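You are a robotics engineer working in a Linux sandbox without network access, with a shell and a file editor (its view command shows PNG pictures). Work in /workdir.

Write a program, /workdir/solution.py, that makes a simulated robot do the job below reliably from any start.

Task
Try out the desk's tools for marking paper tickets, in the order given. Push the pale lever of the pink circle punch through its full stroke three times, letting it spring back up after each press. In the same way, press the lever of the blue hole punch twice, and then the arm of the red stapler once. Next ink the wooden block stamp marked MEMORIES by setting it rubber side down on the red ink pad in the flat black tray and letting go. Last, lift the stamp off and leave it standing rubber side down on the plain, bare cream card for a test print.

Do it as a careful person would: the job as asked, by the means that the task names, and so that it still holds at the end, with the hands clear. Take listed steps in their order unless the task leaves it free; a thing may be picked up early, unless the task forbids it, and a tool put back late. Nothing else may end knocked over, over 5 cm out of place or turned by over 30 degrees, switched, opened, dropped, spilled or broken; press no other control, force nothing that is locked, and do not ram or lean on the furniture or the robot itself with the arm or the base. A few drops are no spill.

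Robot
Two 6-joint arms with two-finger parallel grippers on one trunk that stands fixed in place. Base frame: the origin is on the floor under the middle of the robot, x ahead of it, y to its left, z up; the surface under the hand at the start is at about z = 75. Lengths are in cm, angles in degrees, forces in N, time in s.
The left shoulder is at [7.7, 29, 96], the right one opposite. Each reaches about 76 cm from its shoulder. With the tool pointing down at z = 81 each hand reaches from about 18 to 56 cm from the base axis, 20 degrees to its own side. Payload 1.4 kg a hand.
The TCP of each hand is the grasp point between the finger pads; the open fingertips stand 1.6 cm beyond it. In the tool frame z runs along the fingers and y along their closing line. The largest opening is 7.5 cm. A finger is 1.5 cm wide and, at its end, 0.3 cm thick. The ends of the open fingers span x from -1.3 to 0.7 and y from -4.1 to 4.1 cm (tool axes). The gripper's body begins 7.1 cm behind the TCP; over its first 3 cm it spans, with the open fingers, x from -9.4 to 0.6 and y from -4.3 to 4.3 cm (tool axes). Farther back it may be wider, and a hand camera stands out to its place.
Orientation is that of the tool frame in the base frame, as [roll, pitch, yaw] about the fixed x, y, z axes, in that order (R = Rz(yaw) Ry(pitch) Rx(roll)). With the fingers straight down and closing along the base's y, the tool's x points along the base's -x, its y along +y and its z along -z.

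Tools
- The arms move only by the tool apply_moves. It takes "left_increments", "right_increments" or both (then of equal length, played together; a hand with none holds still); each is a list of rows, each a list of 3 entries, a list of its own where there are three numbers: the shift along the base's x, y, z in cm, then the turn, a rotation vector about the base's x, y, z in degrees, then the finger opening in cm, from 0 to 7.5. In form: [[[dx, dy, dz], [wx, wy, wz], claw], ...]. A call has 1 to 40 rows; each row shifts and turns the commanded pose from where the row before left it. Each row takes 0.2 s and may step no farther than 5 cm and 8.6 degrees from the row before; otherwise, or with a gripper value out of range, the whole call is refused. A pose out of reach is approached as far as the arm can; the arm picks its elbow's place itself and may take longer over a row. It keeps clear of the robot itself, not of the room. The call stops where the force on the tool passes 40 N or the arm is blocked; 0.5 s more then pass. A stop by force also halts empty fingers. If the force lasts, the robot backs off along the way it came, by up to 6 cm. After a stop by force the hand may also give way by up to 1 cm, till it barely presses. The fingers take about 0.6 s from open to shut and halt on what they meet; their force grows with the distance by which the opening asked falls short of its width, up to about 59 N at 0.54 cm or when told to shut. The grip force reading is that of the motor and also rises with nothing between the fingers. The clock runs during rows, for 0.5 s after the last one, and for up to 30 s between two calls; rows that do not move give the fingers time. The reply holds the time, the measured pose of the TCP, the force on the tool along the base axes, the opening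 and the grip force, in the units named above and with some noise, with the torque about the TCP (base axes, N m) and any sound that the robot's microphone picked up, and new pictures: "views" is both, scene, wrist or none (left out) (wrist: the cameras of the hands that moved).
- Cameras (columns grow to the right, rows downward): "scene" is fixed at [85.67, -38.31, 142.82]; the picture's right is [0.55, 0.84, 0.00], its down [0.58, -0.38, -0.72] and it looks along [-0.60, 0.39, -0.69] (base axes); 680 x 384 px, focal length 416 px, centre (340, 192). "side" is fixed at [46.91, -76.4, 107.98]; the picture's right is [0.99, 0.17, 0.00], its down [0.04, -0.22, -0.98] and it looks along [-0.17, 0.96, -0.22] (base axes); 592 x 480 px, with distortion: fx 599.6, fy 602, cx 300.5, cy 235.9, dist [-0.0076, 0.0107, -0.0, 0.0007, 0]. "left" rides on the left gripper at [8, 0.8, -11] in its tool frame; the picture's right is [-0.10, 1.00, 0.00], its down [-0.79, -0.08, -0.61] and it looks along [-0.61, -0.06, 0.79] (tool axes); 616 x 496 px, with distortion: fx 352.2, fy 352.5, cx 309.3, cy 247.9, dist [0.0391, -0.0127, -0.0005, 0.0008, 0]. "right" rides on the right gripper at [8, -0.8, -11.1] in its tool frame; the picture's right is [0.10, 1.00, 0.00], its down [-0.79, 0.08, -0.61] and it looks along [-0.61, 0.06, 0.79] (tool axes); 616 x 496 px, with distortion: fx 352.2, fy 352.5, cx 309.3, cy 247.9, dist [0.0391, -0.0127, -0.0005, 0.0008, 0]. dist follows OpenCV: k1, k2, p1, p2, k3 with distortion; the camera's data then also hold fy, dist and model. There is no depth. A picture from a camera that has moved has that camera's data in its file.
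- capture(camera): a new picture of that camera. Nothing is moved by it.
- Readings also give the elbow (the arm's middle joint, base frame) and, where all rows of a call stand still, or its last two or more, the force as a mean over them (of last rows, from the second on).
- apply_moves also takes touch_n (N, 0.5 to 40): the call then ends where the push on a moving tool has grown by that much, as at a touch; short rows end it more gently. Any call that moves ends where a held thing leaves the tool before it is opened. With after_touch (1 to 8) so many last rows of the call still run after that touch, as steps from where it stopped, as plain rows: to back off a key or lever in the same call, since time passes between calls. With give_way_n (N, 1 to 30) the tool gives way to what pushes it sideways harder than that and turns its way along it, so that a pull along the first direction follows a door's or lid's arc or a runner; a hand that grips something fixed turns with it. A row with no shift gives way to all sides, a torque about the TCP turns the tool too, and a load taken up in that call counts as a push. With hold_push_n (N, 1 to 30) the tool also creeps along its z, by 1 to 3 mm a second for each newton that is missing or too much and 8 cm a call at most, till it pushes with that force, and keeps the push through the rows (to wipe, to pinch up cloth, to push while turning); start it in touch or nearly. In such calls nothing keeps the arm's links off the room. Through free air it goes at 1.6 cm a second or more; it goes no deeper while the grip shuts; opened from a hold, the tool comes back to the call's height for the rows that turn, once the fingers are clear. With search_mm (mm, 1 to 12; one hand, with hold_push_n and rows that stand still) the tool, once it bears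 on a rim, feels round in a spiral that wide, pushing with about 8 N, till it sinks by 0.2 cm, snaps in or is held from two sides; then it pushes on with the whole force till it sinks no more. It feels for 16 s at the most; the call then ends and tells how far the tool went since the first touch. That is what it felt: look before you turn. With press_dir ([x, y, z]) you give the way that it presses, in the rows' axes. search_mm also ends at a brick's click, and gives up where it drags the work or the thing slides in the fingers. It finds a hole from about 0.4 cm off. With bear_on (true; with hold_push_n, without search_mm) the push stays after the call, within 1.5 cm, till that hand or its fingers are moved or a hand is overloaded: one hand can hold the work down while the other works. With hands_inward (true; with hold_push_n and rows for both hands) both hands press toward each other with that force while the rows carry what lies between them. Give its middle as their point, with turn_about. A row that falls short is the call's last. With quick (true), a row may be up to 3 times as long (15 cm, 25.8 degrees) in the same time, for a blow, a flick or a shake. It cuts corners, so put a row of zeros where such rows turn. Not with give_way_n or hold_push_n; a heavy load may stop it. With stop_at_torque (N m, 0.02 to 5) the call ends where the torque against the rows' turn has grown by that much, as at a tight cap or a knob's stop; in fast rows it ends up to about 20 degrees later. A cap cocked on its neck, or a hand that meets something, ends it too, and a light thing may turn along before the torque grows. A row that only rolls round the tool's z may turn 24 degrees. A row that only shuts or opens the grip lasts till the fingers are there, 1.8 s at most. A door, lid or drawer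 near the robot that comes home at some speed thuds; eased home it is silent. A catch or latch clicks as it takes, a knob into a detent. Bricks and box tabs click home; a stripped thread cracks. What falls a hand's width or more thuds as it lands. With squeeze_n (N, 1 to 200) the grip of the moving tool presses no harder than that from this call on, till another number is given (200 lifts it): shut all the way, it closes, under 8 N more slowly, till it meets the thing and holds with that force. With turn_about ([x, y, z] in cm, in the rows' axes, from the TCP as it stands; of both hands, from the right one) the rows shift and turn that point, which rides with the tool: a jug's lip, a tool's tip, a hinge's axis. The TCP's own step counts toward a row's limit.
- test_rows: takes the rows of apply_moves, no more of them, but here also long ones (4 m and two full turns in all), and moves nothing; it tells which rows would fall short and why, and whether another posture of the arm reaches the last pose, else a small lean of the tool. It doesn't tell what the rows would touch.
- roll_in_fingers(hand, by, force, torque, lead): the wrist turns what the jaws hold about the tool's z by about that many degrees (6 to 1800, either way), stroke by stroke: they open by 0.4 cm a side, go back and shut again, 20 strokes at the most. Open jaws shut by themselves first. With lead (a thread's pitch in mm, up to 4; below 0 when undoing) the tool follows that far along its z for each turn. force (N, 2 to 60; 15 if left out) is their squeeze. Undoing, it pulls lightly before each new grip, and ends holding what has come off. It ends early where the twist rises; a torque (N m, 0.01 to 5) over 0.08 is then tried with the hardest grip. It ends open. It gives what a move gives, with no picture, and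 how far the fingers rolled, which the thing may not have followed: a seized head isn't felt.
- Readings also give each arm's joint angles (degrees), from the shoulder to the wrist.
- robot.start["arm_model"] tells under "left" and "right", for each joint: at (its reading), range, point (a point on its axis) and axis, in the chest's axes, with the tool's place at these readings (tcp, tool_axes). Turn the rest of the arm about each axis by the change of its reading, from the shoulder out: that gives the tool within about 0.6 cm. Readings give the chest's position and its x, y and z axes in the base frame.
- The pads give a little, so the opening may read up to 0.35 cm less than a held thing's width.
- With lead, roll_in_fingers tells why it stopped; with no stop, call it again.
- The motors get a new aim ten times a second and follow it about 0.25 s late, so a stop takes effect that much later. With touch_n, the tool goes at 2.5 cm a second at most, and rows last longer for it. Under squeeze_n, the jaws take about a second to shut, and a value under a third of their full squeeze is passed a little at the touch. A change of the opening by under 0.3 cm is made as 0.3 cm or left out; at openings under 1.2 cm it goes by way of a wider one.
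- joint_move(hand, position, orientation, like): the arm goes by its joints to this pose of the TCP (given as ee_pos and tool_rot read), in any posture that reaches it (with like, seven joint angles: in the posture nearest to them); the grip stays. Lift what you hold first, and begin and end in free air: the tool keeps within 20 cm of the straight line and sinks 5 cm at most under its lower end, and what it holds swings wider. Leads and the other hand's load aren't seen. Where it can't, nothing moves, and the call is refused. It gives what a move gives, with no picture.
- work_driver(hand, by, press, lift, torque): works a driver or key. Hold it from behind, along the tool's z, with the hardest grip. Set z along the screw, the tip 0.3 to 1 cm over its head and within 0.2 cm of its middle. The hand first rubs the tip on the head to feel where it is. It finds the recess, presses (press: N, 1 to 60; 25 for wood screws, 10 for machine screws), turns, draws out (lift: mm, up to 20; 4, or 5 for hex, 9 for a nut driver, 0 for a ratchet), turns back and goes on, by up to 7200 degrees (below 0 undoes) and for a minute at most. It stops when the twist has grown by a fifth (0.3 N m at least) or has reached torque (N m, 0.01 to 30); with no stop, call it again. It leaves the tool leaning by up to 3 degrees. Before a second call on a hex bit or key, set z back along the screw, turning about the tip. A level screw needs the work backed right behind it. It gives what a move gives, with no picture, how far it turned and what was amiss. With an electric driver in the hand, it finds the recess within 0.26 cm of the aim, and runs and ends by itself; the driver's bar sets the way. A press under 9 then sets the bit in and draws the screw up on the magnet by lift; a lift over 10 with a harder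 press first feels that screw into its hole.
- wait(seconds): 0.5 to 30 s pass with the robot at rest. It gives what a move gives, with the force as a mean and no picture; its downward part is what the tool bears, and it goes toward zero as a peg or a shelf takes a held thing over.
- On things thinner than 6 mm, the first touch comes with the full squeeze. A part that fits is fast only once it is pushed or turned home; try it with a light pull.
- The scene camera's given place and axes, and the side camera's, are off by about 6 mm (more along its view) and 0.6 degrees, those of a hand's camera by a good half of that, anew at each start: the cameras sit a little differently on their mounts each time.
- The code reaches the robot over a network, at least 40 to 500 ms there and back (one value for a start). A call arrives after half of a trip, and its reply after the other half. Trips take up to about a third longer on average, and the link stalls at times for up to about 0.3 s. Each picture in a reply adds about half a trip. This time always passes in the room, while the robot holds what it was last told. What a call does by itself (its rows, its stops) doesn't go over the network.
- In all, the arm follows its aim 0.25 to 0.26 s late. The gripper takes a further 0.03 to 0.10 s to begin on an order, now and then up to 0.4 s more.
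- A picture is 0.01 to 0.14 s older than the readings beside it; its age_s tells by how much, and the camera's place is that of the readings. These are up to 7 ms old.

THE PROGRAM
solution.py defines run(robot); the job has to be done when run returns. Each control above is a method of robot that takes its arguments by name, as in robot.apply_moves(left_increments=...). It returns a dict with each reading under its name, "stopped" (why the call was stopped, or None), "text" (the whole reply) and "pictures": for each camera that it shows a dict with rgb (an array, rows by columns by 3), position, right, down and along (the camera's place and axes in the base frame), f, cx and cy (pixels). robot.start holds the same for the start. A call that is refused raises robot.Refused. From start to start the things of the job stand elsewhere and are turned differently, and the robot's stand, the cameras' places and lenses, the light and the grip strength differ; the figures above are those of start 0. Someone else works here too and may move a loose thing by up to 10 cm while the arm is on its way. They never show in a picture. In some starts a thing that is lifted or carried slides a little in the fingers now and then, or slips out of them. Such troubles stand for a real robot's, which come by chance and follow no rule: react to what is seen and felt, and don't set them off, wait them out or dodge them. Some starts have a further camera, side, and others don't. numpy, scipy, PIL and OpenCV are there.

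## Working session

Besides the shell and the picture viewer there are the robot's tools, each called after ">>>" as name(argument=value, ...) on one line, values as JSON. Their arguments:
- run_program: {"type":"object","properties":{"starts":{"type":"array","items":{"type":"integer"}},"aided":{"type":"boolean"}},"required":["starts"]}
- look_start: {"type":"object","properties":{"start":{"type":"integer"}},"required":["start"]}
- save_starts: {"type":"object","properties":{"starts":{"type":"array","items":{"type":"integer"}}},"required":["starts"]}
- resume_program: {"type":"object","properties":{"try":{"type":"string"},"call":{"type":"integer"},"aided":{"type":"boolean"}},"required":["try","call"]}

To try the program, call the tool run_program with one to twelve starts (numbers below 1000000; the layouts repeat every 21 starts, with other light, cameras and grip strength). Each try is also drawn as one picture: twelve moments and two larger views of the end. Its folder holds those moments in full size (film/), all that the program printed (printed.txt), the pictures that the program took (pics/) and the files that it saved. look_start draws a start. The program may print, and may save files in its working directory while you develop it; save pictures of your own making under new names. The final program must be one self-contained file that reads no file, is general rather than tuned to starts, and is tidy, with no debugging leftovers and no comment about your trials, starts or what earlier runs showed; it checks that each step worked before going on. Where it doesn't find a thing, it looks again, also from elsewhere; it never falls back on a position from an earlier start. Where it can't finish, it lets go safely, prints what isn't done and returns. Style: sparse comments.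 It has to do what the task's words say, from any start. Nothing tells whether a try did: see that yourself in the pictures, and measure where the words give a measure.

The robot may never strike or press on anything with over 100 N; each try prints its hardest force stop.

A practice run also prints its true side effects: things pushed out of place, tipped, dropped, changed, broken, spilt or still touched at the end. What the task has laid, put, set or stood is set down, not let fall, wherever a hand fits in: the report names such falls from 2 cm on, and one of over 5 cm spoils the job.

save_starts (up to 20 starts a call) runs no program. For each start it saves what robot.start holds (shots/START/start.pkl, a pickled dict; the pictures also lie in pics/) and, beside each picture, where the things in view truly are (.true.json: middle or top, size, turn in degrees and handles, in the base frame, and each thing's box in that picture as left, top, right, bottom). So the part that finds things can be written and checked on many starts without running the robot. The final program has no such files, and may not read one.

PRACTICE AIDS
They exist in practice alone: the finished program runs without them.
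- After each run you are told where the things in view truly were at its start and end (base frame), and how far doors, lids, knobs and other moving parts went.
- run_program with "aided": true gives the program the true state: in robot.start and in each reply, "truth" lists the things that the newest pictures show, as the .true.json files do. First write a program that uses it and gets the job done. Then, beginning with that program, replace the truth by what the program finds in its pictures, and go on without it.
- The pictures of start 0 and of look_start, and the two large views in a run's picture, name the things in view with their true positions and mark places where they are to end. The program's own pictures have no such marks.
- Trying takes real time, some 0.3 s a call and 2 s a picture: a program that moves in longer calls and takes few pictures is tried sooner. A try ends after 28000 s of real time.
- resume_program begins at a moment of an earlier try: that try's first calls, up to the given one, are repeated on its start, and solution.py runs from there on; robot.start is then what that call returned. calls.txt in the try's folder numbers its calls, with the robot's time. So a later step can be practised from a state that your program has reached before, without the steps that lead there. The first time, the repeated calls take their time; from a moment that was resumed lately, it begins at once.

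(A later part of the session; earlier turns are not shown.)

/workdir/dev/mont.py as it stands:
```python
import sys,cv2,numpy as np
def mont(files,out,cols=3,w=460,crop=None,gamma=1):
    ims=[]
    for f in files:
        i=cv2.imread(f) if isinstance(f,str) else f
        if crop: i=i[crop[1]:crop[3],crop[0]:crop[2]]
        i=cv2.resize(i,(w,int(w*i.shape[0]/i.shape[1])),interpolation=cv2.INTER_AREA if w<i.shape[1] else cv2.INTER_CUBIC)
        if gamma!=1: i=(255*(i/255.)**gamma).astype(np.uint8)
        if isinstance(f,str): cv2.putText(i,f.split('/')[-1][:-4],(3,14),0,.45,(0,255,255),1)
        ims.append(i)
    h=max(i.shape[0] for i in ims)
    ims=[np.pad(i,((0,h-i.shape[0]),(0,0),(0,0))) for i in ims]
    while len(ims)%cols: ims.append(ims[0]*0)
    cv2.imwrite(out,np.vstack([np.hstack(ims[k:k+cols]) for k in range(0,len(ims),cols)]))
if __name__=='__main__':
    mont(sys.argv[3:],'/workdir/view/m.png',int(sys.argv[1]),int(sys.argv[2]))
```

```bash
cd /workdir/runs/032_start70005; ls | head -80; grep -v '^  #' log.txt | cut -c1-200 | sed -n '1,200p'
```

```text
calls.txt
film
film.png
fit01.jpg
fit01.pkl
fit02.jpg
fit02.pkl
fit03.jpg
fit03.pkl
fit04.jpg
fit04.pkl
fit05.jpg
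fit05.pkl
fit06.jpg
fit06.pkl
fit07.jpg
fit07.pkl
fit08.jpg
fit08.pkl
fit09.jpg
fit09.pkl
fit10.jpg
fit10.pkl
fit11.jpg
fit11.pkl
fit12.jpg
fit12.pkl
fit13.jpg
fit13.pkl
fit14.jpg
fit14.pkl
fit15.jpg
fit15.pkl
fit16.jpg
fit16.pkl
fit17.jpg
fit17.pkl
fit18.jpg
fit18.pkl
fit19.jpg
fit19.pkl
fit20.jpg
fit20.pkl
fit21.jpg
fit21.pkl
fit22.jpg
fit22.pkl
fit23.jpg
fit23.pkl
fit24.jpg
fit24.pkl
fit25.jpg
fit25.pkl
fit26.jpg
fit26.pkl
fit27.jpg
fit27.pkl
fit28.jpg
fit28.pkl
fit29.jpg
fit29.pkl
fit30.jpg
fit30.pkl
fit31.jpg
fit31.pkl
log.txt
pics
printed.txt
solution.py
SURVEY 1.9s circle punch [38.09  0.73 75.  ] 180 0.84; hole punch [ 39.23 -16.41  75.  ] 180 0.94; stapler [37.29 15.92 75.  ] 90 0.89; ink pad [34.22 37.19 75.  ] 18 0.82; stamp [64.36 18.21 75.  ] 8
PRESS circle punch left head -44 tilt 10
FIT 1 sight circle punch 0.94 [37.9  -0.42 75.  ] yaw 180 pitch -0 err [ 1.29 -0.21] -0.11
   off [ 0.    0.01 -0.11] [ 1.29 -0.21 -0.  ] change 1.1721667671067648
FIT 2 sight circle punch 0.95 [37.88 -0.39 75.  ] yaw 180 pitch -0 err [ 0.12 -0.11] -0.14
   off [ 0.    0.01 -0.25] [ 1.41 -0.33 -0.  ] change 0.1449137489944172
FIT 3 sight circle punch 0.95 [38.   -0.35 75.  ] yaw -180 pitch -0 err [0.07 0.03] -0.02
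   off [ 0.    0.01 -0.27] [ 1.48 -0.3  -0.  ] change 0.132033620686787
STROKE sunk 0.17 force 24.1 pushed 8.8 firm 5
FIT 4 sight circle punch 0.95 [38.   -0.41 75.  ] yaw -180 pitch -0 err [-0.2  -0.06] 0.02
   off [ 0.    0.01 -0.25] [ 1.28 -0.36 -0.  ] change 0.06790319296034046
STROKE sunk 0.17 force 25.7 pushed 8.8 firm 5
PRESS hole punch right head 23 tilt 10
FIT 5 sight hole punch 0.92 [ 39.16 -17.19  75.  ] yaw -179 pitch 0 err [ 1.36 -2.98] 0.05
   off [-0.   -0.    0.05] [ 1.36 -2.98 -0.  ] change 0.333286912593738
FIT 6 sight hole punch 0.93 [ 39.14 -17.25  75.  ] yaw -179 pitch 0 err [-0.24  0.15] -0.05
   off [-0. -0.  0.] [ 1.13 -2.83  0.  ] change 0.07963849152981768
STROKE sunk 0.03 force 23.3 pushed 6.7 firm 2
FIT 7 sight hole punch 0.93 [ 39.22 -17.3   75.  ] yaw -179 pitch 0 err [-0.07 -0.04] 0.00
   off [-0. -0.  0.] [ 1.06 -2.87  0.  ] change 0.07855962801301254
STROKE sunk 0.01 force 24.1 pushed 6.4 firm 2
PRESS stapler left head -19 tilt 10
FIT 8 sight stapler 0.95 [37.03 14.86 75.  ] yaw 91 pitch 0 err [-1.17  0.6 ] -0.09
   off [ 0.    0.01 -0.34] [ 0.1   0.25 -0.  ] change 0.3398217347341019
FIT 9 sight stapler 0.95 [36.97 14.77 75.  ] yaw 91 pitch 0 err [-1.04 -0.07] -0.12
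   off [ 0.    0.01 -0.45] [-0.93  0.18 -0.01] change 0.18094012873052454
STROKE sunk 0.19 force 19.1 pushed 5.7 firm 2
AHEAD 2.8s
GRIP 0.1s left [0.   0.   2.15] head -9 tilt 35 w6 direct 0.00 handing inf
FIT 10 sight stamp 0.22 [60.85 18.24 75.  ] yaw -70 pitch -0 err [-0.26 -0.2 ] -0.82
   off [ 0.    0.01 -0.45] [-0.93  0.18 -0.01] change None
SAYS Trying again: the stamp is not where it was.
AHEAD 2.4s
SURVEY 4.2s circle punch [37.77 -0.42 75.  ] -180 0.95; hole punch [ 38.9  -17.56  75.  ] -179 0.93; stapler [36.97 14.77 75.  ] 91 0.95; ink pad [33.9  36.04 75.  ] 18 0.82; card [ 54.53 -17.1   75. 
GRIP 0.1s left [-0.   -0.7   2.21] head -7 tilt 15 w6 direct 0.00 handing inf
FIT 11 sight stamp 0.98 [31.26 14.57 75.  ] yaw -97 pitch 0 err [0.3  0.15] 0.46
   off [-0.    0.01  0.  ] [-0.63  0.33 -0.01] change 0.7405190930764958
GRIP 0.1s left [-0.   -0.7   2.21] head -7 tilt 15 w6 direct 0.00 handing inf
FIT 12 sight stamp 0.94 [31.15 14.67 75.  ] yaw -98 pitch 0 err [-0.2   0.51] -0.03
   off [-0.    0.01 -0.03] [-0.83  0.84 -0.  ] change 0.15905402191427914
CLOSE left grip [-0.   -0.7   2.21] head 90 tilt 15 F [-1.5, 1.8, 2.9] w 5.92
FIT 13 hold stamp* 0.86 [30.71 14.87 76.96] yaw -97 pitch 0 err [ 0. -0.] 0.00
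    grip [-0.04 -0.78  2.32] head 89 tilt 17
FIT 14 sight ink pad 0.91 [33.8  36.13 75.  ] yaw 18 pitch -0 err [ 0.85 -0.63] 0.24
   off [0.   0.01 0.21] [0.02 0.21 0.  ] change 0.6158374231221819
FIT 15 sight ink pad 0.94 [33.7  36.24 75.  ] yaw 18 pitch -0 err [2.92 1.11] 0.01
   off [0.   0.01 0.22] [2.94 1.32 0.01] change 0.15083417791002232
FIT 16 hold stamp 0.98 [34.09 36.55 80.79] yaw -154 pitch 1 err [ 0. -0.] -0.00
    grip [-0.01 -0.53  2.14] head 89 tilt 15
DOWN miss 0.03 head -65 tilt 15 room [7.34] leeway 6.2
FIT 17 sight ink pad 0.86 [33.74 37.09 75.  ] yaw 18 pitch -0 err [ 1.86 -0.54] 0.09
FIT 17 sight stamp 0.96 [33.65 37.28 76.6 ] yaw -155 pitch -0 err [-0. -0.] 0.00
   off [0.   0.   0.31] [4.79 0.77 0.04] change 0.9645185474618347
GRIP 0.4s left [0.   0.   2.12] head -65 tilt 45 w6 direct 0.33 handing inf
FIT 18 sight ink pad 0.89 [33.6  36.95 75.  ] yaw 18 pitch -0 err [-0.75  0.26] 0.12
FIT 18 sight stamp 0.96 [33.53 37.18 76.6 ] yaw -155 pitch -0 err [-0. -0.] 0.00
   off [0.   0.   0.44] [4.04 1.03 0.02] change 0.2140632851068576
GRIP 0.3s left [0.   0.   2.12] head -65 tilt 45 w6 direct 0.35 handing inf
FIT 19 sight ink pad 0.86 [33.59 35.72 75.  ] yaw 20 pitch -0 err [-2.91  0.57] -0.08
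FIT 19 sight stamp 0.89 [33.51 35.94 76.6 ] yaw -153 pitch -0 err [ 0. -0.] -0.00
   off [0.   0.   0.35] [ 1.13  1.59 -0.02] change 1.230383469055486
FIT 20 sight ink pad 0.89 [33.79 35.78 75.  ] yaw 18 pitch -0 err [-2.   -1.45] -0.04
FIT 20 sight stamp 0.97 [33.75 35.94 76.6 ] yaw -156 pitch 0 err [ 0. -0.] -0.00
   off [0.   0.   0.32] [-0.87  0.14 -0.03] change 0.2593080375438298
CLOSE left grip [0.   0.   2.12] head 90 tilt 45 F [0.7, -1.7, 1.6] w 5.88
FIT 21 hold stamp* 0.87 [33.05 35.99 79.26] yaw -156 pitch 1 err [ 0. -0.] -0.00
    grip [-0.04  0.3   1.7 ] head 90 tilt 44
FIT 22 sight ink pad 0.94 [33.61 36.55 75.  ] yaw 17 pitch -0 err [4.43 0.82] -0.02
   off [ 0.  -0.   0.3] [ 3.55  0.96 -0.02] change 0.8448580981903371
FIT 23 sight ink pad 0.91 [33.66 35.59 75.  ] yaw 19 pitch -0 err [-3.95  0.03] 0.17
   off [0.   0.   0.47] [-0.39  0.99 -0.05] change 0.9821243938010604
FIT 24 hold stamp* 0.87 [33.39 36.53 80.02] yaw -148 pitch 2 err [ 0. -0.] -0.00
    grip [-0.05  0.29  1.79] head 90 tilt 47
DOWN miss 0.46 head -56 tilt 48 room [4.08] leeway 5.7
SAYS Trying again: the stamp needs a new grip.
GRIP 0.5s left [-0.  -0.7  2.1] head -56 tilt 50 w6 direct 0.51 handing inf
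FIT 25 sight ink pad 0.91 [33.63 35.89 75.  ] yaw 18 pitch -0 err [1.07 0.6 ] -0.07
FIT 25 sight stamp 0.98 [33.91 35.43 76.6 ] yaw -144 pitch 0 err [0. 0.] -0.00
   off [0.  0.  0.4] [ 0.67  1.59 -0.04] change 0.16963912430457315
GRIP 0.4s left [-0.  -0.7  2.1] head -54 tilt 50 w6 direct 0.41 handing inf
FIT 26 sight ink pad 0.88 [33.8 35.8 75. ] yaw 18 pitch -0 err [-2.13 -1.6 ] -0.15
FIT 26 sight stamp 0.88 [34.09 35.34 76.6 ] yaw -143 pitch 0 err [ 0. -0.] -0.00
   off [0.   0.   0.25] [-1.46 -0.02 -0.06] change 0.2632201857238402
CLOSE left grip [-0.  -0.7  2.1] head 90 tilt 50 F [1.4, 1.0, 1.8] w 5.92
FIT 27 hold stamp 0.94 [33.17 35.17 79.14] yaw -143 pitch 4 err [ 0. -0.] -0.00
    grip [-0.02 -0.47  1.96] head 90 tilt 52
FIT 28 sight card 0.97 [ 54.35 -16.85  75.  ] yaw 69 pitch -0 err [2.54 0.29] -0.88
   off [ 0.    0.   -0.63] [ 1.08  0.27 -0.07] change 0.9744096335252102
FIT 29 sight card 0.96 [ 54.4  -16.71  75.  ] yaw 70 pitch -0 err [0.33 0.6 ] -0.14
   off [ 0.    0.   -0.77] [ 1.4   0.87 -0.07] change 0.20575731599354072
FIT 30 hold stamp 0.93 [ 54.49 -17.59  78.36] yaw -125 pitch 1 err [-0.  0.] 0.00
    grip [-0.01 -0.71  2.17] head 90 tilt 52
DOWN miss -0.00 head -35 tilt 50 room [1.91] leeway 2.8
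FIT 31 sight card 0.84 [ 54.38 -17.07  75.  ] yaw 67 pitch -0 err [-0.09 -0.05] -0.01
FIT 31 sight stamp 0.80 [ 53.96 -16.91  75.  ] yaw 54 pitch -0 err [-0. -0.] 0.00
   off [ 0.    0.   -0.78] [ 1.31  0.83 -0.07] change 0.4734831846046236
```

```bash
cd /workdir/runs/032_start70013; grep -v '^  #' log.txt | cut -c1-200 | tail -50
```

```text
GRIP 0.2s left [-0.   -0.7   2.15] head -21 tilt 35 w6 direct 0.01 handing inf
FIT 10 sight stamp 0.98 [41.74 18.67 75.  ] yaw -108 pitch 0 err [ 0.94 -0.36] 0.57
   off [-0.    0.    0.24] [ 2.4  -2.26 -0.02] change 0.7123569311877467
GRIP 0.2s left [-0.   -0.7   2.15] head -18 tilt 35 w6 direct 0.01 handing inf
FIT 11 sight stamp 0.87 [41.59 18.67 76.6 ] yaw 70 pitch -0 err [0.46 0.18] 1.57
   off [-0.    0.    0.42] [ 2.4  -2.55 -0.01] change 0.2642144899668405
CLOSE left grip [-0.   -0.7   2.15] head 90 tilt 35 F [-1.0, 0.6, 3.8] w 5.91
FIT 12 hold stamp* 0.93 [41.08 18.7  77.09] yaw -109 pitch -0 err [-0.  0.] -0.00
    grip [-0.03 -0.5   2.  ] head 90 tilt 34
FIT 13 sight ink pad 0.90 [45.74 37.81 75.  ] yaw 22 pitch 0 err [-0.68  0.75] -0.30
   off [-0.   -0.    0.12] [ 1.72 -1.8  -0.02] change 0.5709363045893655
FIT 14 sight ink pad 0.92 [45.56 37.58 75.  ] yaw 23 pitch 0 err [-1.03  0.65] -0.05
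   off [-0.    0.    0.08] [ 0.69 -1.14 -0.01] change 0.30075951635161263
FIT 15 hold stamp 0.92 [45.56 37.97 79.47] yaw -157 pitch 2 err [ 0. -0.] 0.00
    grip [ 0.02 -0.23  2.5 ] head 89 tilt 32
DOWN miss 0.03 head -68 tilt 33 room [7.4] leeway 5.4
FIT 16 sight ink pad 0.90 [45.73 37.66 75.  ] yaw 22 pitch 0 err [1.21 0.19] 0.04
FIT 16 sight stamp 0.97 [45.92 37.55 76.6 ] yaw -158 pitch -0 err [-0. -0.] 0.00
   off [-0.    0.    0.12] [ 1.9  -0.95 -0.03] change 0.17767888165453818
GRIP 0.4s left [-2.1  0.   2.1] head 22 tilt 50 w3 direct 1.04 handing 1.26
FIT 17 sight ink pad 0.89 [46.1  37.81 75.  ] yaw 22 pitch 0 err [ 1.23 -0.61] 0.09
FIT 17 sight stamp 0.96 [46.35 37.77 76.6 ] yaw 22 pitch -0 err [ 0. -0.] 0.00
   off [-0.   -0.    0.21] [ 3.12 -1.57 -0.03] change 0.4933934839060295
GRIP 0.3s left [-2.1  0.   2.1] head 22 tilt 50 w3 direct 1.31 handing 1.40
FIT 18 sight ink pad 0.83 [46.22 37.72 75.  ] yaw 21 pitch 0 err [-0.4   0.67] 0.23
FIT 18 sight stamp* 0.89 [46.48 37.67 76.6 ] yaw 21 pitch 0 err [-0. -0.] -0.00
   off [-0.    0.    0.44] [ 2.72 -0.9  -0.04] change 0.26055384537505916
CLOSE left grip [-2.1  0.   2.1] head 0 tilt 50 F [-0.9, 0.2, 1.4] w 2.91
FIT 19 hold stamp 0.95 [45.75 37.41 78.74] yaw 21 pitch -3 err [0. 0.] 0.00
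    grip [-2.05 -0.01  2.04] head -0 tilt 52
MEET 0.7s [31.  6. 79.] -90.00000000000001
FIT 20 hold stamp 0.94 [30.93  6.28 79.52] yaw -90 pitch -0 err [-0.  0.] -0.00
    grip [-1.7   0.01  1.96] head -0 tilt 52
FIT 21 held stamp* 0.64 [31.14  7.46 77.98] yaw -90 pitch 2 err [0.35 0.39] 0.27
   off [-0.01 -0.05  0.35]
FIT 22 held stamp 0.86 [31.4   6.75 77.98] yaw -90 pitch 2 err [-0.09  2.48] -1.28
   off [-0.27  0.66 -0.94]
CLOSE right grip [2.2 0.  2.1] head -180 tilt 63 F [-0.9, -1.9, -0.4] w 2.93
FIT 23 hold stamp 0.93 [31.32  7.75 78.06] yaw -91 pitch 3 err [0. 0.] -0.00
    grip [3.21 0.09 1.74] head -179 tilt 64
FIT 24 sight card 0.98 [68.95 -1.82 75.  ] yaw -1 pitch -0 err [ 1.5  -1.56] 1.02
   off [-0.26  0.66  0.08] [ 0.7  -1.    0.03] change 1.2959932693808693
FIT 25 sight card 0.98 [68.86 -1.69 75.  ] yaw -1 pitch 0 err [0.72 0.08] 0.09
   off [-0.26  0.66  0.17] [ 1.42 -0.92  0.02] change 0.1722119978821462
FIT 26 hold stamp 0.91 [68.68 -1.58 79.31] yaw -151 pitch 12 err [-0. -0.] -0.00
    grip [3.65 0.08 1.69] head -180 tilt 63
DOWN miss 0.24 head 29 tilt 52 room [1.48] leeway 3.5
FIT 27 sight card 0.71 [69.36 -1.29 75.  ] yaw -1 pitch 0 err [-1.07  0.07] 0.03
FIT 27 sight stamp 0.87 [67.21 -2.39 75.  ] yaw -151 pitch 0 err [ 0. -0.] -0.00
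   off [-0.27  0.66  0.2 ] [ 0.35 -0.85  0.02] change 2.0200783554879522
```

```bash
cd /workdir/runs/032_start70013; tail -32 log.txt | cut -c1-220; grep SURVEY ../032_start70005/log.txt; cd /workdir/dev; python3 mont.py 3 500 ../runs/032_start70013/fit2[2-7].jpg
```

```text
  #198 t392 steer<travel<close_in r 3 [0.28 0.48 1.66] p [66.02, -4.1, 83.37] F [4.5, 0.7, -2.2] w 2.93 
  #199 t393 steer<travel<close_in r 3 [ 0.14  0.14 -1.78] p [66.49, -3.75, 83.46] F [8.7, 3.5, -0.4] w 2.93 
  #200 t395 steer<travel<close_in r 3 [-0.33 -0.21 -1.87] p [66.32, -3.83, 82.36] F [-3.2, -1.8, 0.7] w 2.93 
  #201 t396 steer<travel<close_in r 2 [-0.16 -0.13 -0.77] p [66.19, -3.91, 81.58] F [-3.5, -1.9, 1.5] w 2.93 
  #203 t0 capture<view<view_past_load right   p None F None w None 
FIT 25 sight card 0.98 [68.86 -1.69 75.  ] yaw -1 pitch 0 err [0.72 0.08] 0.09
   off [-0.26  0.66  0.17] [ 1.42 -0.92  0.02] change 0.1722119978821462
  #205 t0 capture<view<check_hold right   p None F None w None 
FIT 26 hold stamp 0.91 [68.68 -1.58 79.31] yaw -151 pitch 12 err [-0. -0.] -0.00
    grip [3.65 0.08 1.69] head -180 tilt 63
  #206 t401 steer<put<stand_stamp r 3 [-0.53 -0.17 -2.17] p [65.63, -4.16, 79.29] F [-6.1, -2.9, 1.2] w 2.91 
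  #207 t402 lower<lower<set_down r 3 [ 0.   0.  -0.4] p [65.49, -4.16, 78.68] F [-2.63, -1.59, 1.88] w 2.91 
  #208 t404 lower<lower<set_down r 3 [ 0.   0.  -0.4] p [65.61, -4.13, 78.6] F [0.09, -0.64, 1.51] w 2.91 
  #209 t405 lower<lower<set_down r 3 [ 0.   0.  -0.4] p [65.64, -4.11, 78.29] F [-2.15, -1.13, 2.11] w 2.91 
  #210 t407 lower<lower<set_down r 3 [ 0.   0.  -0.4] p [65.82, -4.03, 78.22] F [-1.59, -1.09, 2.28] w 2.91 
  #211 t408 lower<lower<set_down r 3 [ 0.   0.  -0.4] p [66.03, -3.95, 78.17] F [-6.8, -3.23, 3.29] w 2.91 
  #212 t409 lower<lower<set_down r 3 [ 0.   0.  -0.4] p [66.25, -3.86, 78.08] F [-8.37, -3.81, 3.9] w 2.91 
  #213 t411 lower<lower<set_down r 3 [0.   0.   0.99] p [66.25, -3.85, 78.13] F [2.46, 0.89, -0.03] w 2.91 
DOWN miss 0.24 head 29 tilt 52 room [1.48] leeway 3.5
  #214 t413 set_fingers<let_go<put r 4 [0. 0. 0.] p [65.9, -3.99, 77.83] F [1.35, 0.38, 0.35] w 7.5 
  #215 t415 steer<rise<let_go r 6 [0. 0. 5.] p [65.33, -4.27, 80.91] F [0.7, -0.6, -2.1] w 7.5 
  #216 t416 steer<rise<let_go r 3 [0.57 0.28 1.92] p [65.84, -4.04, 82.74] F [2.1, 0.9, -2.2] w 7.5 
  #217 t419 travel<look_from_afar<stand_stamp r 7 [-2.77 -0.64  1.27] p [63.64, -4.47, 85.61] F [2.3, 1.9, -0.4] w 7.5 
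  #218 t420 steer<travel<look_from_afar r 3 [-0.57 -0.21 -1.6 ] p [63.04, -4.76, 84.54] F [-13.1, -6.2, -1.2] w 7.5 
  #220 t0 capture<view<view_past_load right   p None F None w None 
FIT 27 sight card 0.71 [69.36 -1.29 75.  ] yaw -1 pitch 0 err [-1.07  0.07] 0.03
FIT 27 sight stamp 0.87 [67.21 -2.39 75.  ] yaw -151 pitch 0 err [ 0. -0.] -0.00
   off [-0.27  0.66  0.2 ] [ 0.35 -0.85  0.02] change 2.0200783554879522
  #221 t427 steer<rise<draw_back r 5 [0. 0. 4.] p [62.64, -4.88, 86.85] F [8.7, 3.9, -0.6] w 7.5 
  #222 t428 steer<rise<draw_back r 3 [0.39 0.14 1.7 ] p [63.15, -4.66, 88.85] F [11.9, 5.3, 0.2] w 7.5 
  #223 t437 travel<park<draw_back r 40 [-39.28 -40.79   7.95] p [24.33, -45.39, 97.39] F [3.5, -1.4, 1.0] w 7.5 
  #224 t438 travel<park<draw_back r 1 [0. 0. 0.] p [24.33, -45.4, 97.38] F [3.52, -1.68, 1.18] w 7.5 
SURVEY 1.9s circle punch [38.09  0.73 75.  ] 180 0.84; hole punch [ 39.23 -16.41  75.  ] 180 0.94; stapler [37.29 15.92 75.  ] 90 0.89; ink pad [34.22 37.19 75.  ] 18 0.82; stamp [64.36 18.21 75.  ] 81 0.64; card [ 54.85 -15.95  75.  ] 69 0.96;
SURVEY 4.2s circle punch [37.77 -0.42 75.  ] -180 0.95; hole punch [ 38.9  -17.56  75.  ] -179 0.93; stapler [36.97 14.77 75.  ] 91 0.95; ink pad [33.9  36.04 75.  ] 18 0.82; card [ 54.53 -17.1   75.  ] 69 0.96; stamp [30.69 14.46 75.  ] 83 0.95;
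```

View /workdir/view/m.png

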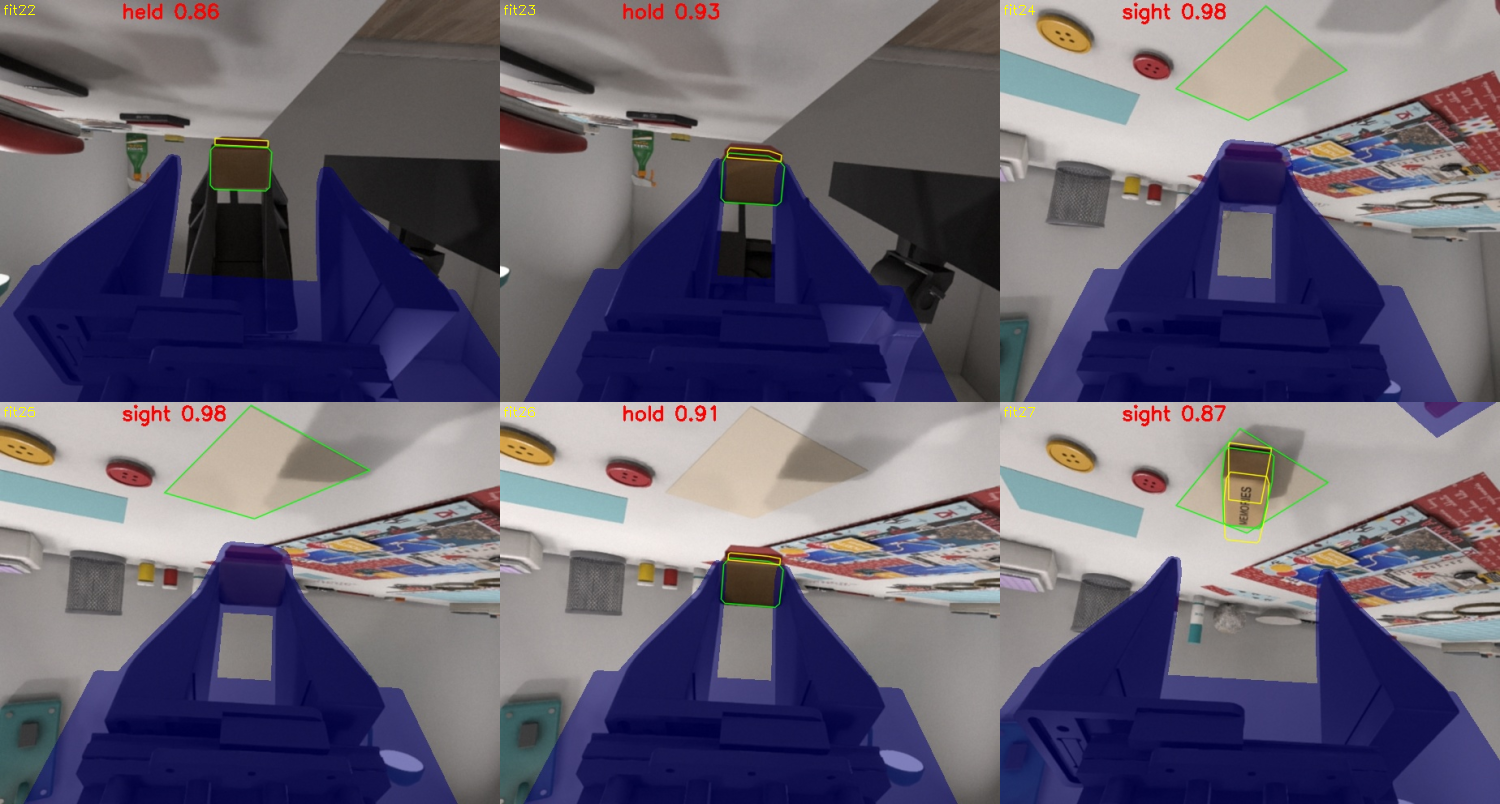

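```bash
cd /workdir; cat src/a_vision.py
```

```text
"""Tries out the desk's punches and stapler, then inks the stamp and stands it on the card.

The fixed cameras tell roughly where things are. Before each touch the hand's camera fits a
model of the thing to its picture, which tells where the hand truly is beside it.
Lengths are in cm and forces in N; a pose is a place and a matrix of axes in the base frame.
"""
import copy
import itertools

import cv2
import numpy as np
from scipy.spatial.transform import Rotation

DESK = 75.0
UP = np.array([0.0, 0.0, 1.0])
LEVEL = np.eye(3)
WIDE = 7.5


class Mishap(Exception):
    """Something went wrong that another attempt may put right."""


# Geometry

def turn(rotvec):
    return Rotation.from_rotvec(rotvec).as_matrix()


def rotvec_of(matrix):
    return Rotation.from_matrix(matrix).as_rotvec()


def yawed(degrees):
    return turn(np.multiply.outer(np.radians(degrees), UP))


def pointing(heading, tilt):
    """Tool axes with the fingers leaning from straight down toward a heading, closing level."""
    lean = turn(np.multiply.outer(np.radians(tilt), [0.0, -1.0, 0.0]))
    return yawed(heading) @ lean @ np.diag([-1.0, 1.0, -1.0])


def heading_of(vector):
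    return np.degrees(np.arctan2(vector[..., 1], vector[..., 0]))


def leaning(axes):
    """The heading and tilt of tool axes."""
    return heading_of(axes[:, 1]) - 90, np.degrees(np.arctan2(-axes[2, 0], -axes[2, 2]))


def angle_between(axes, other):
    return np.degrees(np.linalg.norm(rotvec_of(axes @ other.T)))


def wrapped(degrees, period=360):
    return (degrees + period / 2) % period - period / 2


def ramp(x, zero, one):
    return np.clip((x - zero) / (one - zero), 0, 1)


def combinations(*choices):
    return np.array(list(itertools.product(*choices)), float).T


def mirrored(*points):
    return np.unique([(x, side * y, z) for x, y, z in points for side in (-1.0, 1.0)], axis=0)


def block(x0, x1, half, z0, z1, cut=0.0):
    """A box that is symmetric in y, with its upright edges cut off."""
    plan = [(x0, half - cut), (x0 + cut, half), (x1 - cut, half), (x1, half - cut)]
    return mirrored(*[(x, y, z) for x, y in plan for z in (z0, z1)])


# Models

class Shape:
    """Convex parts from the bottom up, each with its colour (None where it may look any way).

    patch is the middle, length and width of what shows of the main colour from above, lie the
    turn (in degrees) that lays the shape down as it is looked for, and mark a second colour
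    that has to show.
    """

    def __init__(self, name, colour, patch, parts, period=360, lie=(0, 0, 0), mark=None):
        self.name, self.colour, self.patch, self.parts, self.period = name, colour, patch, parts, period
        self.lie, self.mark = turn(np.radians(lie)), mark or colour
        self.boxes = [(points.min(0), points.max(0)) for _, points in parts]
        self.points = np.vstack([points for _, points in parts])

    def topped(self, points):
        return Shape(self.name, self.colour, self.patch, [*self.parts, (None, points)], self.period, mark=self.mark)


# The levers' free ends lie toward +x.
CIRCLE_PUNCH = Shape("circle punch", "pink", ((0.5, 0, 1.2), 14.0, 8.4), [
    ("pink", block(-7.33, 7.3, 4.15, 0, 1.15)),
    (None, block(-7.35, 1.2, 2.7, 1.2, 2.9)),
    (None, block(-5.3, 0.2, 1.6, 2.9, 5.0)),
    ("pink", block(-7.3, -5.3, 2.65, 3.0, 5.0)),
    ("pale", mirrored((-7.1, 1.8, 4.9), (-6.9, 1.8, 3.9), (3.45, 1.8, 7.4), (3.55, 1.8, 6.6))),
])
HOLE_PUNCH = Shape("hole punch", "blue", ((0.3, 0, 5.5), 9.0, 10.8), [
    ("dark", block(-5.15, 5.23, 5.7, 0, 1.6, 0.6)),
    ("blue", block(-4.3, -0.3, 5.05, 1.6, 3.65, 0.25)),
    ("blue", mirrored((-3.1, 5.4, 3.8), (0.3, 5.3, 6.15), (0, 2.5, 6.4), (0.55, 5.3, 5.3))),
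    ("blue", mirrored((0.3, 5.3, 6.15), (0, 2.5, 6.4), (0.55, 5.3, 5.3), (4.55, 5.45, 6.8),
                      (4.85, 2.5, 6.7), (4.3, 2.5, 7.2))),
])
STAPLER = Shape("stapler", "red", ((0, 0, 4.7), 14.0, 3.8), [
    ("dark", block(-7.45, 7.43, 1.9, 0, 0.6, 0.8)),
    (None, block(3.2, 6.6, 1.2, 0.6, 0.8)),
    (None, block(-6.8, -3.8, 1.3, 0.6, 2.8)),
    ("red", mirrored((-7.15, 1.7, 3.15), (-6.95, 1.25, 4.1), (0.7, 1.85, 4.9), (0.7, 0.9, 5.7),
                     (6.8, 0.7, 4.55), (6.3, 1.35, 5.6), (5.85, 1.7, 4.7))),
])
INK_PAD = Shape("ink pad", "red", ((0, 0, 1.55), 7.7, 4.9), [
    ("dark", block(-4.5, 4.5, 3.1, 0, 1.2, 0.3)),
    ("red", block(-3.82, 3.82, 2.4, 1.2, 1.6)),
], 180, mark="dark")
RUBBER = block(-2.8, 2.8, 1.3, 0, 0.3)
WOOD = np.vstack([block(-3.0, 3.0, 1.5, 0.55, 2.3, 0.2), block(-2.8, 2.8, 1.3, 0.35, 2.5)])
STAMP = Shape("stamp", "wood", ((0, 0, 1.7), 6.3, 3.6), [(None, RUBBER), ("wood", WOOD)], 180)
GLARING_STAMP = Shape("stamp", "tan", None, [(None, RUBBER), ("tan", WOOD), ("faded", block(-2.9, 2.9, 1.6, 2.4, 2.4))])
FALLEN_STAMPS = [
    Shape("stamp", "wood", ((0, 0.5, 1.4), 6.3, 2.8), [("brick", RUBBER), ("wood", WOOD)], lie=(90, 0, 0)),
    Shape("stamp", "wood", ((-1.5, 0, 1.4), 4.0, 3.2), [("brick", RUBBER), ("wood", WOOD)], lie=(0, 90, 0)),
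    Shape("stamp", "brick", ((0, 0, 0), 5.6, 2.6), [("brick", RUBBER), ("wood", WOOD)], 180, lie=(180, 0, 0)),
]
CARD = Shape("card", "cream", ((0, 0, 0), 10.5, 7.4), [("cream", block(-5.25, 5.25, 3.7, 0, 0))], 180)
THINGS = (CIRCLE_PUNCH, HOLE_PUNCH, STAPLER, INK_PAD, STAMP, CARD)

# Cuts through a finger in tool axes: z, how far it reaches toward -x, and its thickness.
FINGER = [(1.55, -0.3, 0.33), (0.2, -1.5, 0.56), (-1.0, -2.35, 0.8), (-4.3, -4.4, 2.17), (-5.8, -9.5, 2.65)]


def hand_shape(opening):
    parts = []
    for side in (-1, 1):
        cuts = [[(x, side * (opening / 2 + y), z) for x, y in ((0.5, 0), (0.5, thick), (far, 0), (far, 0.2))]
                for z, far, thick in FINGER]
        parts += [("dark", np.vstack(cuts[:3])), ("dark", np.vstack(cuts[2:4])), (None, np.vstack(cuts[3:]))]
    parts.append((None, block(-9.4, 0.7, max(opening / 2 + 2.6, 4.6), -10.0, -5.7)))
    return Shape("hand", "dark", None, parts)


# Vision

EXACT = (1e-5, 1e-3)


def sample(image, uv):
    uv = np.asarray(uv, np.float32)
    return cv2.remap(image, uv[..., 0], uv[..., 1], cv2.INTER_LINEAR, borderValue=0)


def camera_pose(picture):
    axes = np.array([picture["right"], picture["down"], picture["along"]], float).T
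    return np.array(picture["position"], float), Rotation.from_matrix(axes).as_matrix()


class View:
    """A picture whose camera may truly be turned about a pivot and shifted: its error."""

    def __init__(self, picture, pose=None, pivot=None, doubt=EXACT):
        self.rgb = np.asarray(picture["rgb"])
        self.size = np.array(self.rgb.shape[1::-1])
        self.place, self.axes = pose or camera_pose(picture)
        self.pivot = self.place if pivot is None else pivot
        self.doubt = np.repeat(doubt, 3)
        self.focal = np.array([picture["f"], picture.get("fy", picture["f"])])
        self.centre = np.array([picture["cx"], picture["cy"]])
        self.radial = np.array(picture.get("dist", (0, 0)), float)[:2]
        self.free = np.ones(self.rgb.shape[:2], np.uint8)
        self.colours = {}

    def project(self, points, error=None):
        if error is not None:
            points = (points - self.pivot - error[3:]) @ turn(error[:3]) + self.pivot
        local = (points - self.place) @ self.axes
        xy = np.clip(local[..., :2] / np.maximum(local[..., 2:], 0.2), -20, 20)
        r2 = np.minimum((xy ** 2).sum(-1, keepdims=True), 1.5)
        return xy * (1 + self.radial[0] * r2 + self.radial[1] * r2 ** 2) * self.focal + self.centre

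    def settle(self, error):
        """Takes an error as known."""
        rotation = turn(error[:3])
        self.place, self.axes = self.pivot + error[3:] + rotation @ (self.place - self.pivot), rotation @ self.axes
        self.doubt = np.repeat(EXACT, 3)

    def scale(self, place):
        return self.focal[0] / np.linalg.norm(place - self.place)

    def elevation(self, thing):
        """From how steep an angle the thing is seen."""
        ray = self.place - thing.middle
        return np.degrees(np.arcsin(ray[2] / np.linalg.norm(ray)))

    def hide(self, points, margin=4):
        hull = cv2.convexHull(np.round(self.project(points)).astype(np.int32))
        cv2.fillConvexPoly(self.free, hull, 0)
        cv2.polylines(self.free, [hull], True, 0, 2 * margin)

    def without(self, things):
        view = copy.copy(self)
        view.free = self.free.copy()
        for thing in things:
            view.hide(thing.at(thing.shape.points), 1)
        return view

    def shows(self, thing):
        """What share of the thing's top is in the picture and not hidden."""
        low, high = thing.shape.boxes[-1]
        top = combinations(*np.linspace(low, high, 9).T[:2], high[2:]).T
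        return sample(self.free, self.project(thing.at(top))[None]).mean()

    def colour(self, name):
        if not self.colours:
            self.colours.update(self._classify(*self._balanced()))
        return self.colours[name]

    def _balanced(self):
        """Log colour ratios and log brightness, measured against the white desk."""
        log = np.log(cv2.GaussianBlur(self.rgb.astype(np.float32), (0, 0), 0.8) + 4)
        chroma, light = log[..., [0, 2]] - log[..., [1]], log.max(-1)
        desk = combinations(np.arange(24, 75, 0.7), np.arange(-45, 55, 0.7), [DESK]).T
        uv = np.round(self.project(desk)).astype(int)
        uv = uv[((uv >= 0) & (uv < self.size)).all(1)]
        uv = uv[self.free[uv[:, 1], uv[:, 0]] > 0]
        if len(uv) < 100:
            uv = np.mgrid[0:self.size[0]:8, 0:self.size[1]:8].reshape(2, -1).T
        c, bright = cv2.blur(chroma, (5, 5))[uv[:, 1], uv[:, 0]], light[uv[:, 1], uv[:, 0]]
        plain = (bright > np.percentile(bright, 75) - 0.5) & (np.abs(c).max(1) < 0.25)
        if plain.sum() > 20:
            c, bright, uv = c[plain], bright[plain], uv[plain]
        basis = np.c_[np.ones(len(uv)), uv / self.size - 0.5]
        cast = np.r_[[np.median(c, 0)], np.zeros((2, 2))]
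        for width in (0.04, 0.03, 0.02, 0.02):
            w = np.exp(-((c - basis @ cast) ** 2).sum(1) / (2 * width ** 2)) + 1e-6
            cast = np.linalg.solve(basis.T * w @ basis + np.diag([0, 0.005, 0.005]) * w.sum(), basis.T * w @ c)
        cols, rows = np.meshgrid(*(np.arange(n) / n - 0.5 for n in self.size))
        chroma -= cast[0] + cols[..., None] * cast[1] + rows[..., None] * cast[2]
        return chroma, light - np.median(bright)

    @staticmethod
    def _classify(chroma, light):
        u, v = chroma[..., 0], chroma[..., 1]
        hue, strength = np.degrees(np.arctan2(v, u)), np.hypot(u, v)
        soft = cv2.GaussianBlur(chroma, (0, 0), 1.0)
        tint, off_tint = soft @ np.float32([0.5, -0.87]), np.abs(soft @ np.float32([0.87, 0.5]))
        lit = ramp(light, -1.7, -1.2)

        def band(middle, half, edge, weak, strong):
            return ramp(np.abs(hue - middle), half + edge, half - edge) * ramp(strength, weak, strong) * lit

        colours = {
            "blue": band(122, 35, 10, 0.12, 0.35),
            "red": band(-3, 12, 4, 0.2, 0.55),
            "brick": band(-20, 12, 3, 0.25, 0.45) * ramp(strength, 0.95, 0.75),
            "pink": np.minimum(band(16, 10, 4, 0.15, 0.45) + band(-75, 15, 5, 0.35, 0.7), 1),
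            "wood": band(-58, 19, 6, 0.09, 0.22) * ramp(strength, 0.95, 0.7),
            "tan": band(-58, 19, 6, 0.2, 0.42) * ramp(strength, 0.95, 0.7),
            "faded": ramp(strength, 0.42, 0.2),
            "cream": ramp(tint, 0.015, 0.075) * ramp(tint, 0.24, 0.16) * ramp(off_tint, 0.07, 0.035)
            * ramp(light, -0.8, -0.5),
            "dark": ramp(light, -0.45, -0.95) * ramp(strength, 0.45, 0.25),
            "pale": ramp(light, -0.95, -0.45) * ramp(strength, 0.3, 0.12),
            "white": ramp(light, -0.8, -0.5) * ramp(np.hypot(tint, off_tint), 0.08, 0.05),
        }
        return {name: share.astype(np.float32) for name, share in colours.items()}


class Thing:
    """A shape at a pose; its origin is the middle of its underside."""

    def __init__(self, shape, place, axes):
        self.shape, self.place, self.axes = shape, np.array(place, float), axes
        self.score, self.error = 0.0, np.zeros(6)

    @property
    def yaw(self):
        return heading_of(self.axes[:, 0])

    @property
    def upright(self):
        return self.axes[2, 2] > 0.8

    @property
    def middle(self):
        return self.at(self.shape.points.mean(0))

    @property
    def level(self):
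        return self.at(self.shape.points)[:, 2].min()

    def at(self, points):
        return np.asarray(points, float) @ self.axes.T + self.place

    def local(self, points):
        return (points - self.place) @ self.axes

    @property
    def pose(self):
        return self.place, self.axes

    def world(self, place, axes):
        return self.at(place), self.axes @ axes

    def own(self, place, axes):
        return self.local(place), self.axes.T @ axes

    def nudged(self, x, frame=LEVEL):
        return Thing(self.shape, self.place + frame @ x[3:6], turn(frame @ x[:3]) @ self.axes)

    def reversed(self):
        return Thing(self.shape, self.place, self.axes @ yawed(180))

    def distance(self, points):
        local = self.local(points)
        beyond = np.array([np.maximum(low - local, local - high) for low, high in self.shape.boxes])
        return (np.linalg.norm(np.maximum(beyond, 0), axis=-1) + np.minimum(beyond.max(-1), 0)).min(0)

    def parts(self, view):
        """The parts from the farthest to the nearest."""
        return self.shape.parts[::-1] if self.local(view.place)[2] < 0 else self.shape.parts

    def drawn(self, view, error):
        """The parts' outlines in the picture, and an image that tells which part shows where."""
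        label = np.full(view.free.shape, 255, np.uint8)
        outlines = []
        for k, (_, points) in enumerate(self.parts(view)):
            uv = view.project(self.at(points), error).astype(np.float32)
            ring = cv2.convexHull(uv, returnPoints=False)[:, 0]
            cv2.fillConvexPoly(label, np.round(uv[ring] * 8).astype(np.int32), k, shift=3)
            outlines.append((points[ring], uv[ring]))
        return outlines, label


def running(values):
    return np.pad(np.cumsum(values, 1), ((0, 0), (1, 0)))


def edges(thing, view, error, span):
    """Rows of: a point on the thing's outline, its normal, the edge found there, its contrast."""
    outlines, label = thing.drawn(view, error)
    names = [name for name, _ in thing.parts(view)]
    depth = int(np.clip(0.35 * view.scale(thing.place), 2, 5))
    steps, offsets = np.arange(-span - depth, span + depth) + 0.5, np.arange(-span, span + 1)
    found = [np.zeros((0, 8))]
    for k, (points, uv) in enumerate(outlines):
        if names[k] is None or len(uv) < 3:
            continue
        along = np.roll(uv, -1, 0) - uv
        lengths = np.linalg.norm(along, axis=1) + 1e-3
        run = np.r_[0, np.cumsum(lengths)]
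        marks = np.linspace(0, run[-1], int(np.clip(run[-1] / 3, 12, 120)), endpoint=False)
        i = np.searchsorted(run, marks, "right") - 1
        share = ((marks - run[i]) / lengths[i])[:, None]
        body = points[i] * (1 - share) + np.roll(points, -1, 0)[i] * share
        spot = view.project(thing.at(body), error)
        normal = np.c_[along[i, 1], -along[i, 0]] / lengths[i, None]
        shown = ((spot > 4) & (spot < view.size - 5)).all(1)
        body, spot, normal = body[shown], spot[shown], normal[shown]
        inner, outer = (label[tuple(np.round(spot + s * normal).astype(int).T[::-1])] for s in (-2, 2))
        for other in np.unique(outer[inner == k]):
            beyond = "desk" if other == 255 else names[other]
            if beyond in (None, names[k]) or k < other < 255 or beyond == "desk" and names[k] in ("pale", "faded"):
                continue
            pick = (inner == k) & (outer == other)
            line = spot[pick, None] + steps[:, None] * normal[pick, None]
            profile = sample(view.colour(names[k]), line)
            if beyond != "desk":
                profile = (profile - sample(view.colour(beyond), line)) / 2
            total, blind = running(profile), running(sample(view.free, line) == 0)
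            drop = (2 * total[:, depth:-depth] - total[:, :-2 * depth] - total[:, 2 * depth:]) / depth
            drop[blind[:, 2 * depth:] > blind[:, :-2 * depth]] = 0
            best = np.argmax(drop * (1 - 0.4 * (offsets / span) ** 2), 1)
            peak = drop[np.arange(len(best)), best]
            near = np.maximum(drop - 0.6 * peak[:, None], 0) * (np.abs(offsets - offsets[best, None]) <= depth)
            shift = near @ offsets / (near.sum(1) + 1e-9)
            rows = np.c_[body[pick], normal[pick], spot[pick] + shift[:, None] * normal[pick], peak]
            found.append(rows[peak > 0.25])
    return np.vstack(found)


def match(thing, view, error=None):
    """Up to 1, where the thing is in sight, has its colours and stands out from what is round it."""
    outlines, label = thing.drawn(view, error)
    inside = (label < 255).astype(np.uint8)
    x, y, w, h = cv2.boundingRect(inside)
    if w * h < 20:
        return 0.0
    rim = int(np.clip(0.9 * view.scale(thing.place), 4, 16))
    box = np.s_[max(y - rim, 0):y + h + rim, max(x - rim, 0):x + w + rim]
    label, inside, free = label[box], inside[box], view.free[box] > 0
    gap = cv2.distanceTransform(1 - inside, cv2.DIST_L2, 3)
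    ring = (gap > 1.5) & (gap <= rim) & free
    sums = {}
    for k, (name, _) in enumerate(thing.parts(view)):
        if name:
            values = view.colour(name)[box][(label == k) & free]
            sums[name] = sums.get(name, 0) + np.array([values.sum(), len(values)])
    main = thing.shape.colour
    if sums[main][1] < 12 or ring.sum() < 12:
        return 0.0
    weights = np.sqrt([count for _, count in sums.values()])
    means = {name: total / max(count, 1) for name, (total, count) in sums.items()}
    agree = min(weights @ list(means.values()) / weights.sum(), means[main] + 0.1, means[thing.shape.mark] + 0.2)
    whole = cv2.contourArea(cv2.convexHull(np.vstack([uv for _, uv in outlines])))
    in_sight = min(1.0, (inside * free).sum() / (0.5 * whole))
    return float((agree - view.colour(main)[box][ring].mean()) * in_sight)


# How far a pose may be off: turns about, and shifts along, the base's axes or those of the hand that grips.
RESTING = np.array([1e-4, 1e-4, 1.0, 10.0, 10.0, 1e-3])
GRIPPED = np.array([0.03, 0.1, 0.03, 1.2, 0.1, 1.2])
UNTURNED = RESTING * [1, 1, 1e-4, 1, 1, 1]
FIXED = np.full(6, 1e-5)


def refine(thing, view, doubt=RESTING, frame=LEVEL, reach=2.0):
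    """Fits the thing's pose and the camera's error to the edges in the picture."""
    sigma = np.r_[doubt, view.doubt]
    x = np.zeros(12)
    for cm in np.geomspace(reach, 0.25, 7):
        span = int(np.clip(cm * view.scale(thing.place), 3, 45))
        found = edges(thing.nudged(x, frame), view, x[6:], span)
        if len(found) < 8:
            break

        def miss(y):
            uv = view.project(thing.nudged(y, frame).at(found[:, :3]), y[6:])
            return ((uv - found[:, 5:7]) * found[:, 3:5]).sum(1)

        slope = np.array([(miss(x + d) - miss(x)) * 1e4 for d in np.eye(12) * 1e-4]).T
        noise = max(1.0, span / 3)
        for _ in range(3):
            r = miss(x)
            w = found[:, 7] / (noise ** 2 + r ** 2) * min(1.0, 60 / len(found))
            x -= np.linalg.solve(np.diag(sigma ** -2) + slope.T * w @ slope, x / sigma ** 2 + slope.T * w @ r)
    fitted = thing.nudged(x, frame)
    fitted.error = x[6:]
    fitted.score = match(fitted, view, fitted.error) - 0.02 * max(0, ((x[6:] / view.doubt) ** 2).sum() - 12)
    return fitted


def track(thing, view, doubt=RESTING, frame=LEVEL, reach=2.0):
    """Fits a thing that is about where it is expected, in each of the ways that it may look."""
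    guesses = [thing, thing.reversed()][:thing.shape.period // 180]
    if thing.shape is STAMP:
        others = [GLARING_STAMP] if thing.upright else FALLEN_STAMPS[1:]
        guesses += [Thing(shape, *thing.pose) for shape in others]
    fits = [refine(guess, view, doubt, frame, reach) for guess in guesses]
    fit = max(fits, key=lambda fit: fit.score - np.linalg.norm(fit.axes[:, 2] - thing.axes[:, 2]))
    fit.shape = thing.shape
    return fit


def climb(thing, view):
    """Shifts and turns a rough guess in steps for as long as it matches better."""
    thing.score = match(thing, view)
    steps = np.diag([0, 0, 0.15, 1.2, 1.2, 0])[2:5]
    for size in (1, 1, 1, 0.5, 0.5):
        for step in np.vstack([steps, -steps]) * size:
            other = thing.nudged(step)
            other.score = match(other, view)
            thing = max(thing, other, key=lambda t: t.score)
    return thing


def follow(thing, view, doubt=RESTING):
    """Fits a thing where it is expected, else up to 6 cm from there."""
    fit = track(thing, view, doubt)
    if fit.score > (0.88 if doubt is RESTING else 0.75):
        return fit
    shifts = combinations(range(-6, 7), range(-6, 7), [0]).T
    guesses = (Thing(thing.shape, thing.place + shift, thing.axes) for shift in shifts)
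    return best_of([fit, track(thing, view), track(max(guesses, key=lambda guess: match(guess, view)), view)])


def desk_plan():
    """A grid of points over the desk, half a centimetre apart."""
    x, y = np.meshgrid(np.arange(14, 82, 0.5), np.arange(-52, 60, 0.5))
    return np.dstack([x, y, np.full_like(x, DESK)])


def bare_desk(view, width):
    """Which cells of the plan show the white desk for so many cells across."""
    white = sample(view.colour("white") * view.free, view.project(desk_plan())) > 0.5
    return cv2.erode(white.astype(np.uint8), np.ones((width, width)), borderValue=0)


def desk_top(view):
    """Which cells of the plan lie within the desk's outline."""
    white = cv2.dilate(bare_desk(view, 7), np.ones((7, 7)))
    if white.any():
        cv2.fillConvexPoly(white, cv2.convexHull(cv2.findNonZero(white)), 1)
    return white > 0


def search(shape, view, level=DESK):
    """The best fit of the shape anywhere on the desk in this picture, or None."""
    middle, length, width = shape.patch
    grid = desk_plan() + (level - DESK + ((middle - shape.points) @ shape.lie[2]).max()) * UP
    plan = sample(view.colour(shape.colour) * view.free, view.project(grid))
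    dx, dy = np.meshgrid(*[np.arange(-10, 10.1, 0.5)] * 2)
    response = np.zeros_like(plan)
    for a in np.radians(np.arange(0, 180, 15)):
        out = np.maximum(np.abs(dx * np.cos(a) + dy * np.sin(a)) - length / 2,
                         np.abs(dy * np.cos(a) - dx * np.sin(a)) - width / 2)
        core, ring = out <= 0, (out > 0.7) & (out < 2.5)
        response = np.maximum(response, cv2.filter2D(plan, -1, core / core.sum() - ring / ring.sum()))
    peaks = (response == cv2.dilate(response, np.ones((11, 11)))) & (response > 0.15) & desk_top(view)
    guesses = []
    for peak in grid[peaks][np.argsort(-response[peaks])[:6]]:
        ways = yawed(np.arange(0, shape.period, 15)) @ shape.lie
        turned = [Thing(shape, peak - axes @ middle, axes) for axes in ways]
        marks = np.array([match(guess, view) for guess in turned])
        tops = (marks >= np.roll(marks, 1)) & (marks >= np.roll(marks, -1))
        guesses += [(marks[k], turned[k]) for k in np.flatnonzero(tops)]
    climbed = [climb(guess, view) for _, guess in sorted(guesses, key=lambda g: -g[0])[:8]]
    fits = [refine(guess, view) for guess in sorted(climbed, key=lambda t: -t.score)[:3]]
    return best_of(fits + [refine(fit.reversed(), view) for fit in fits[:1] if shape.period == 360])


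def best_of(fits):
    """The best fit. With its rubber turned away, a fallen stamp looks much like an upright one."""
    return max(filter(None, fits), key=lambda fit: fit.score - 0.06 * fit.upright, default=None)
```

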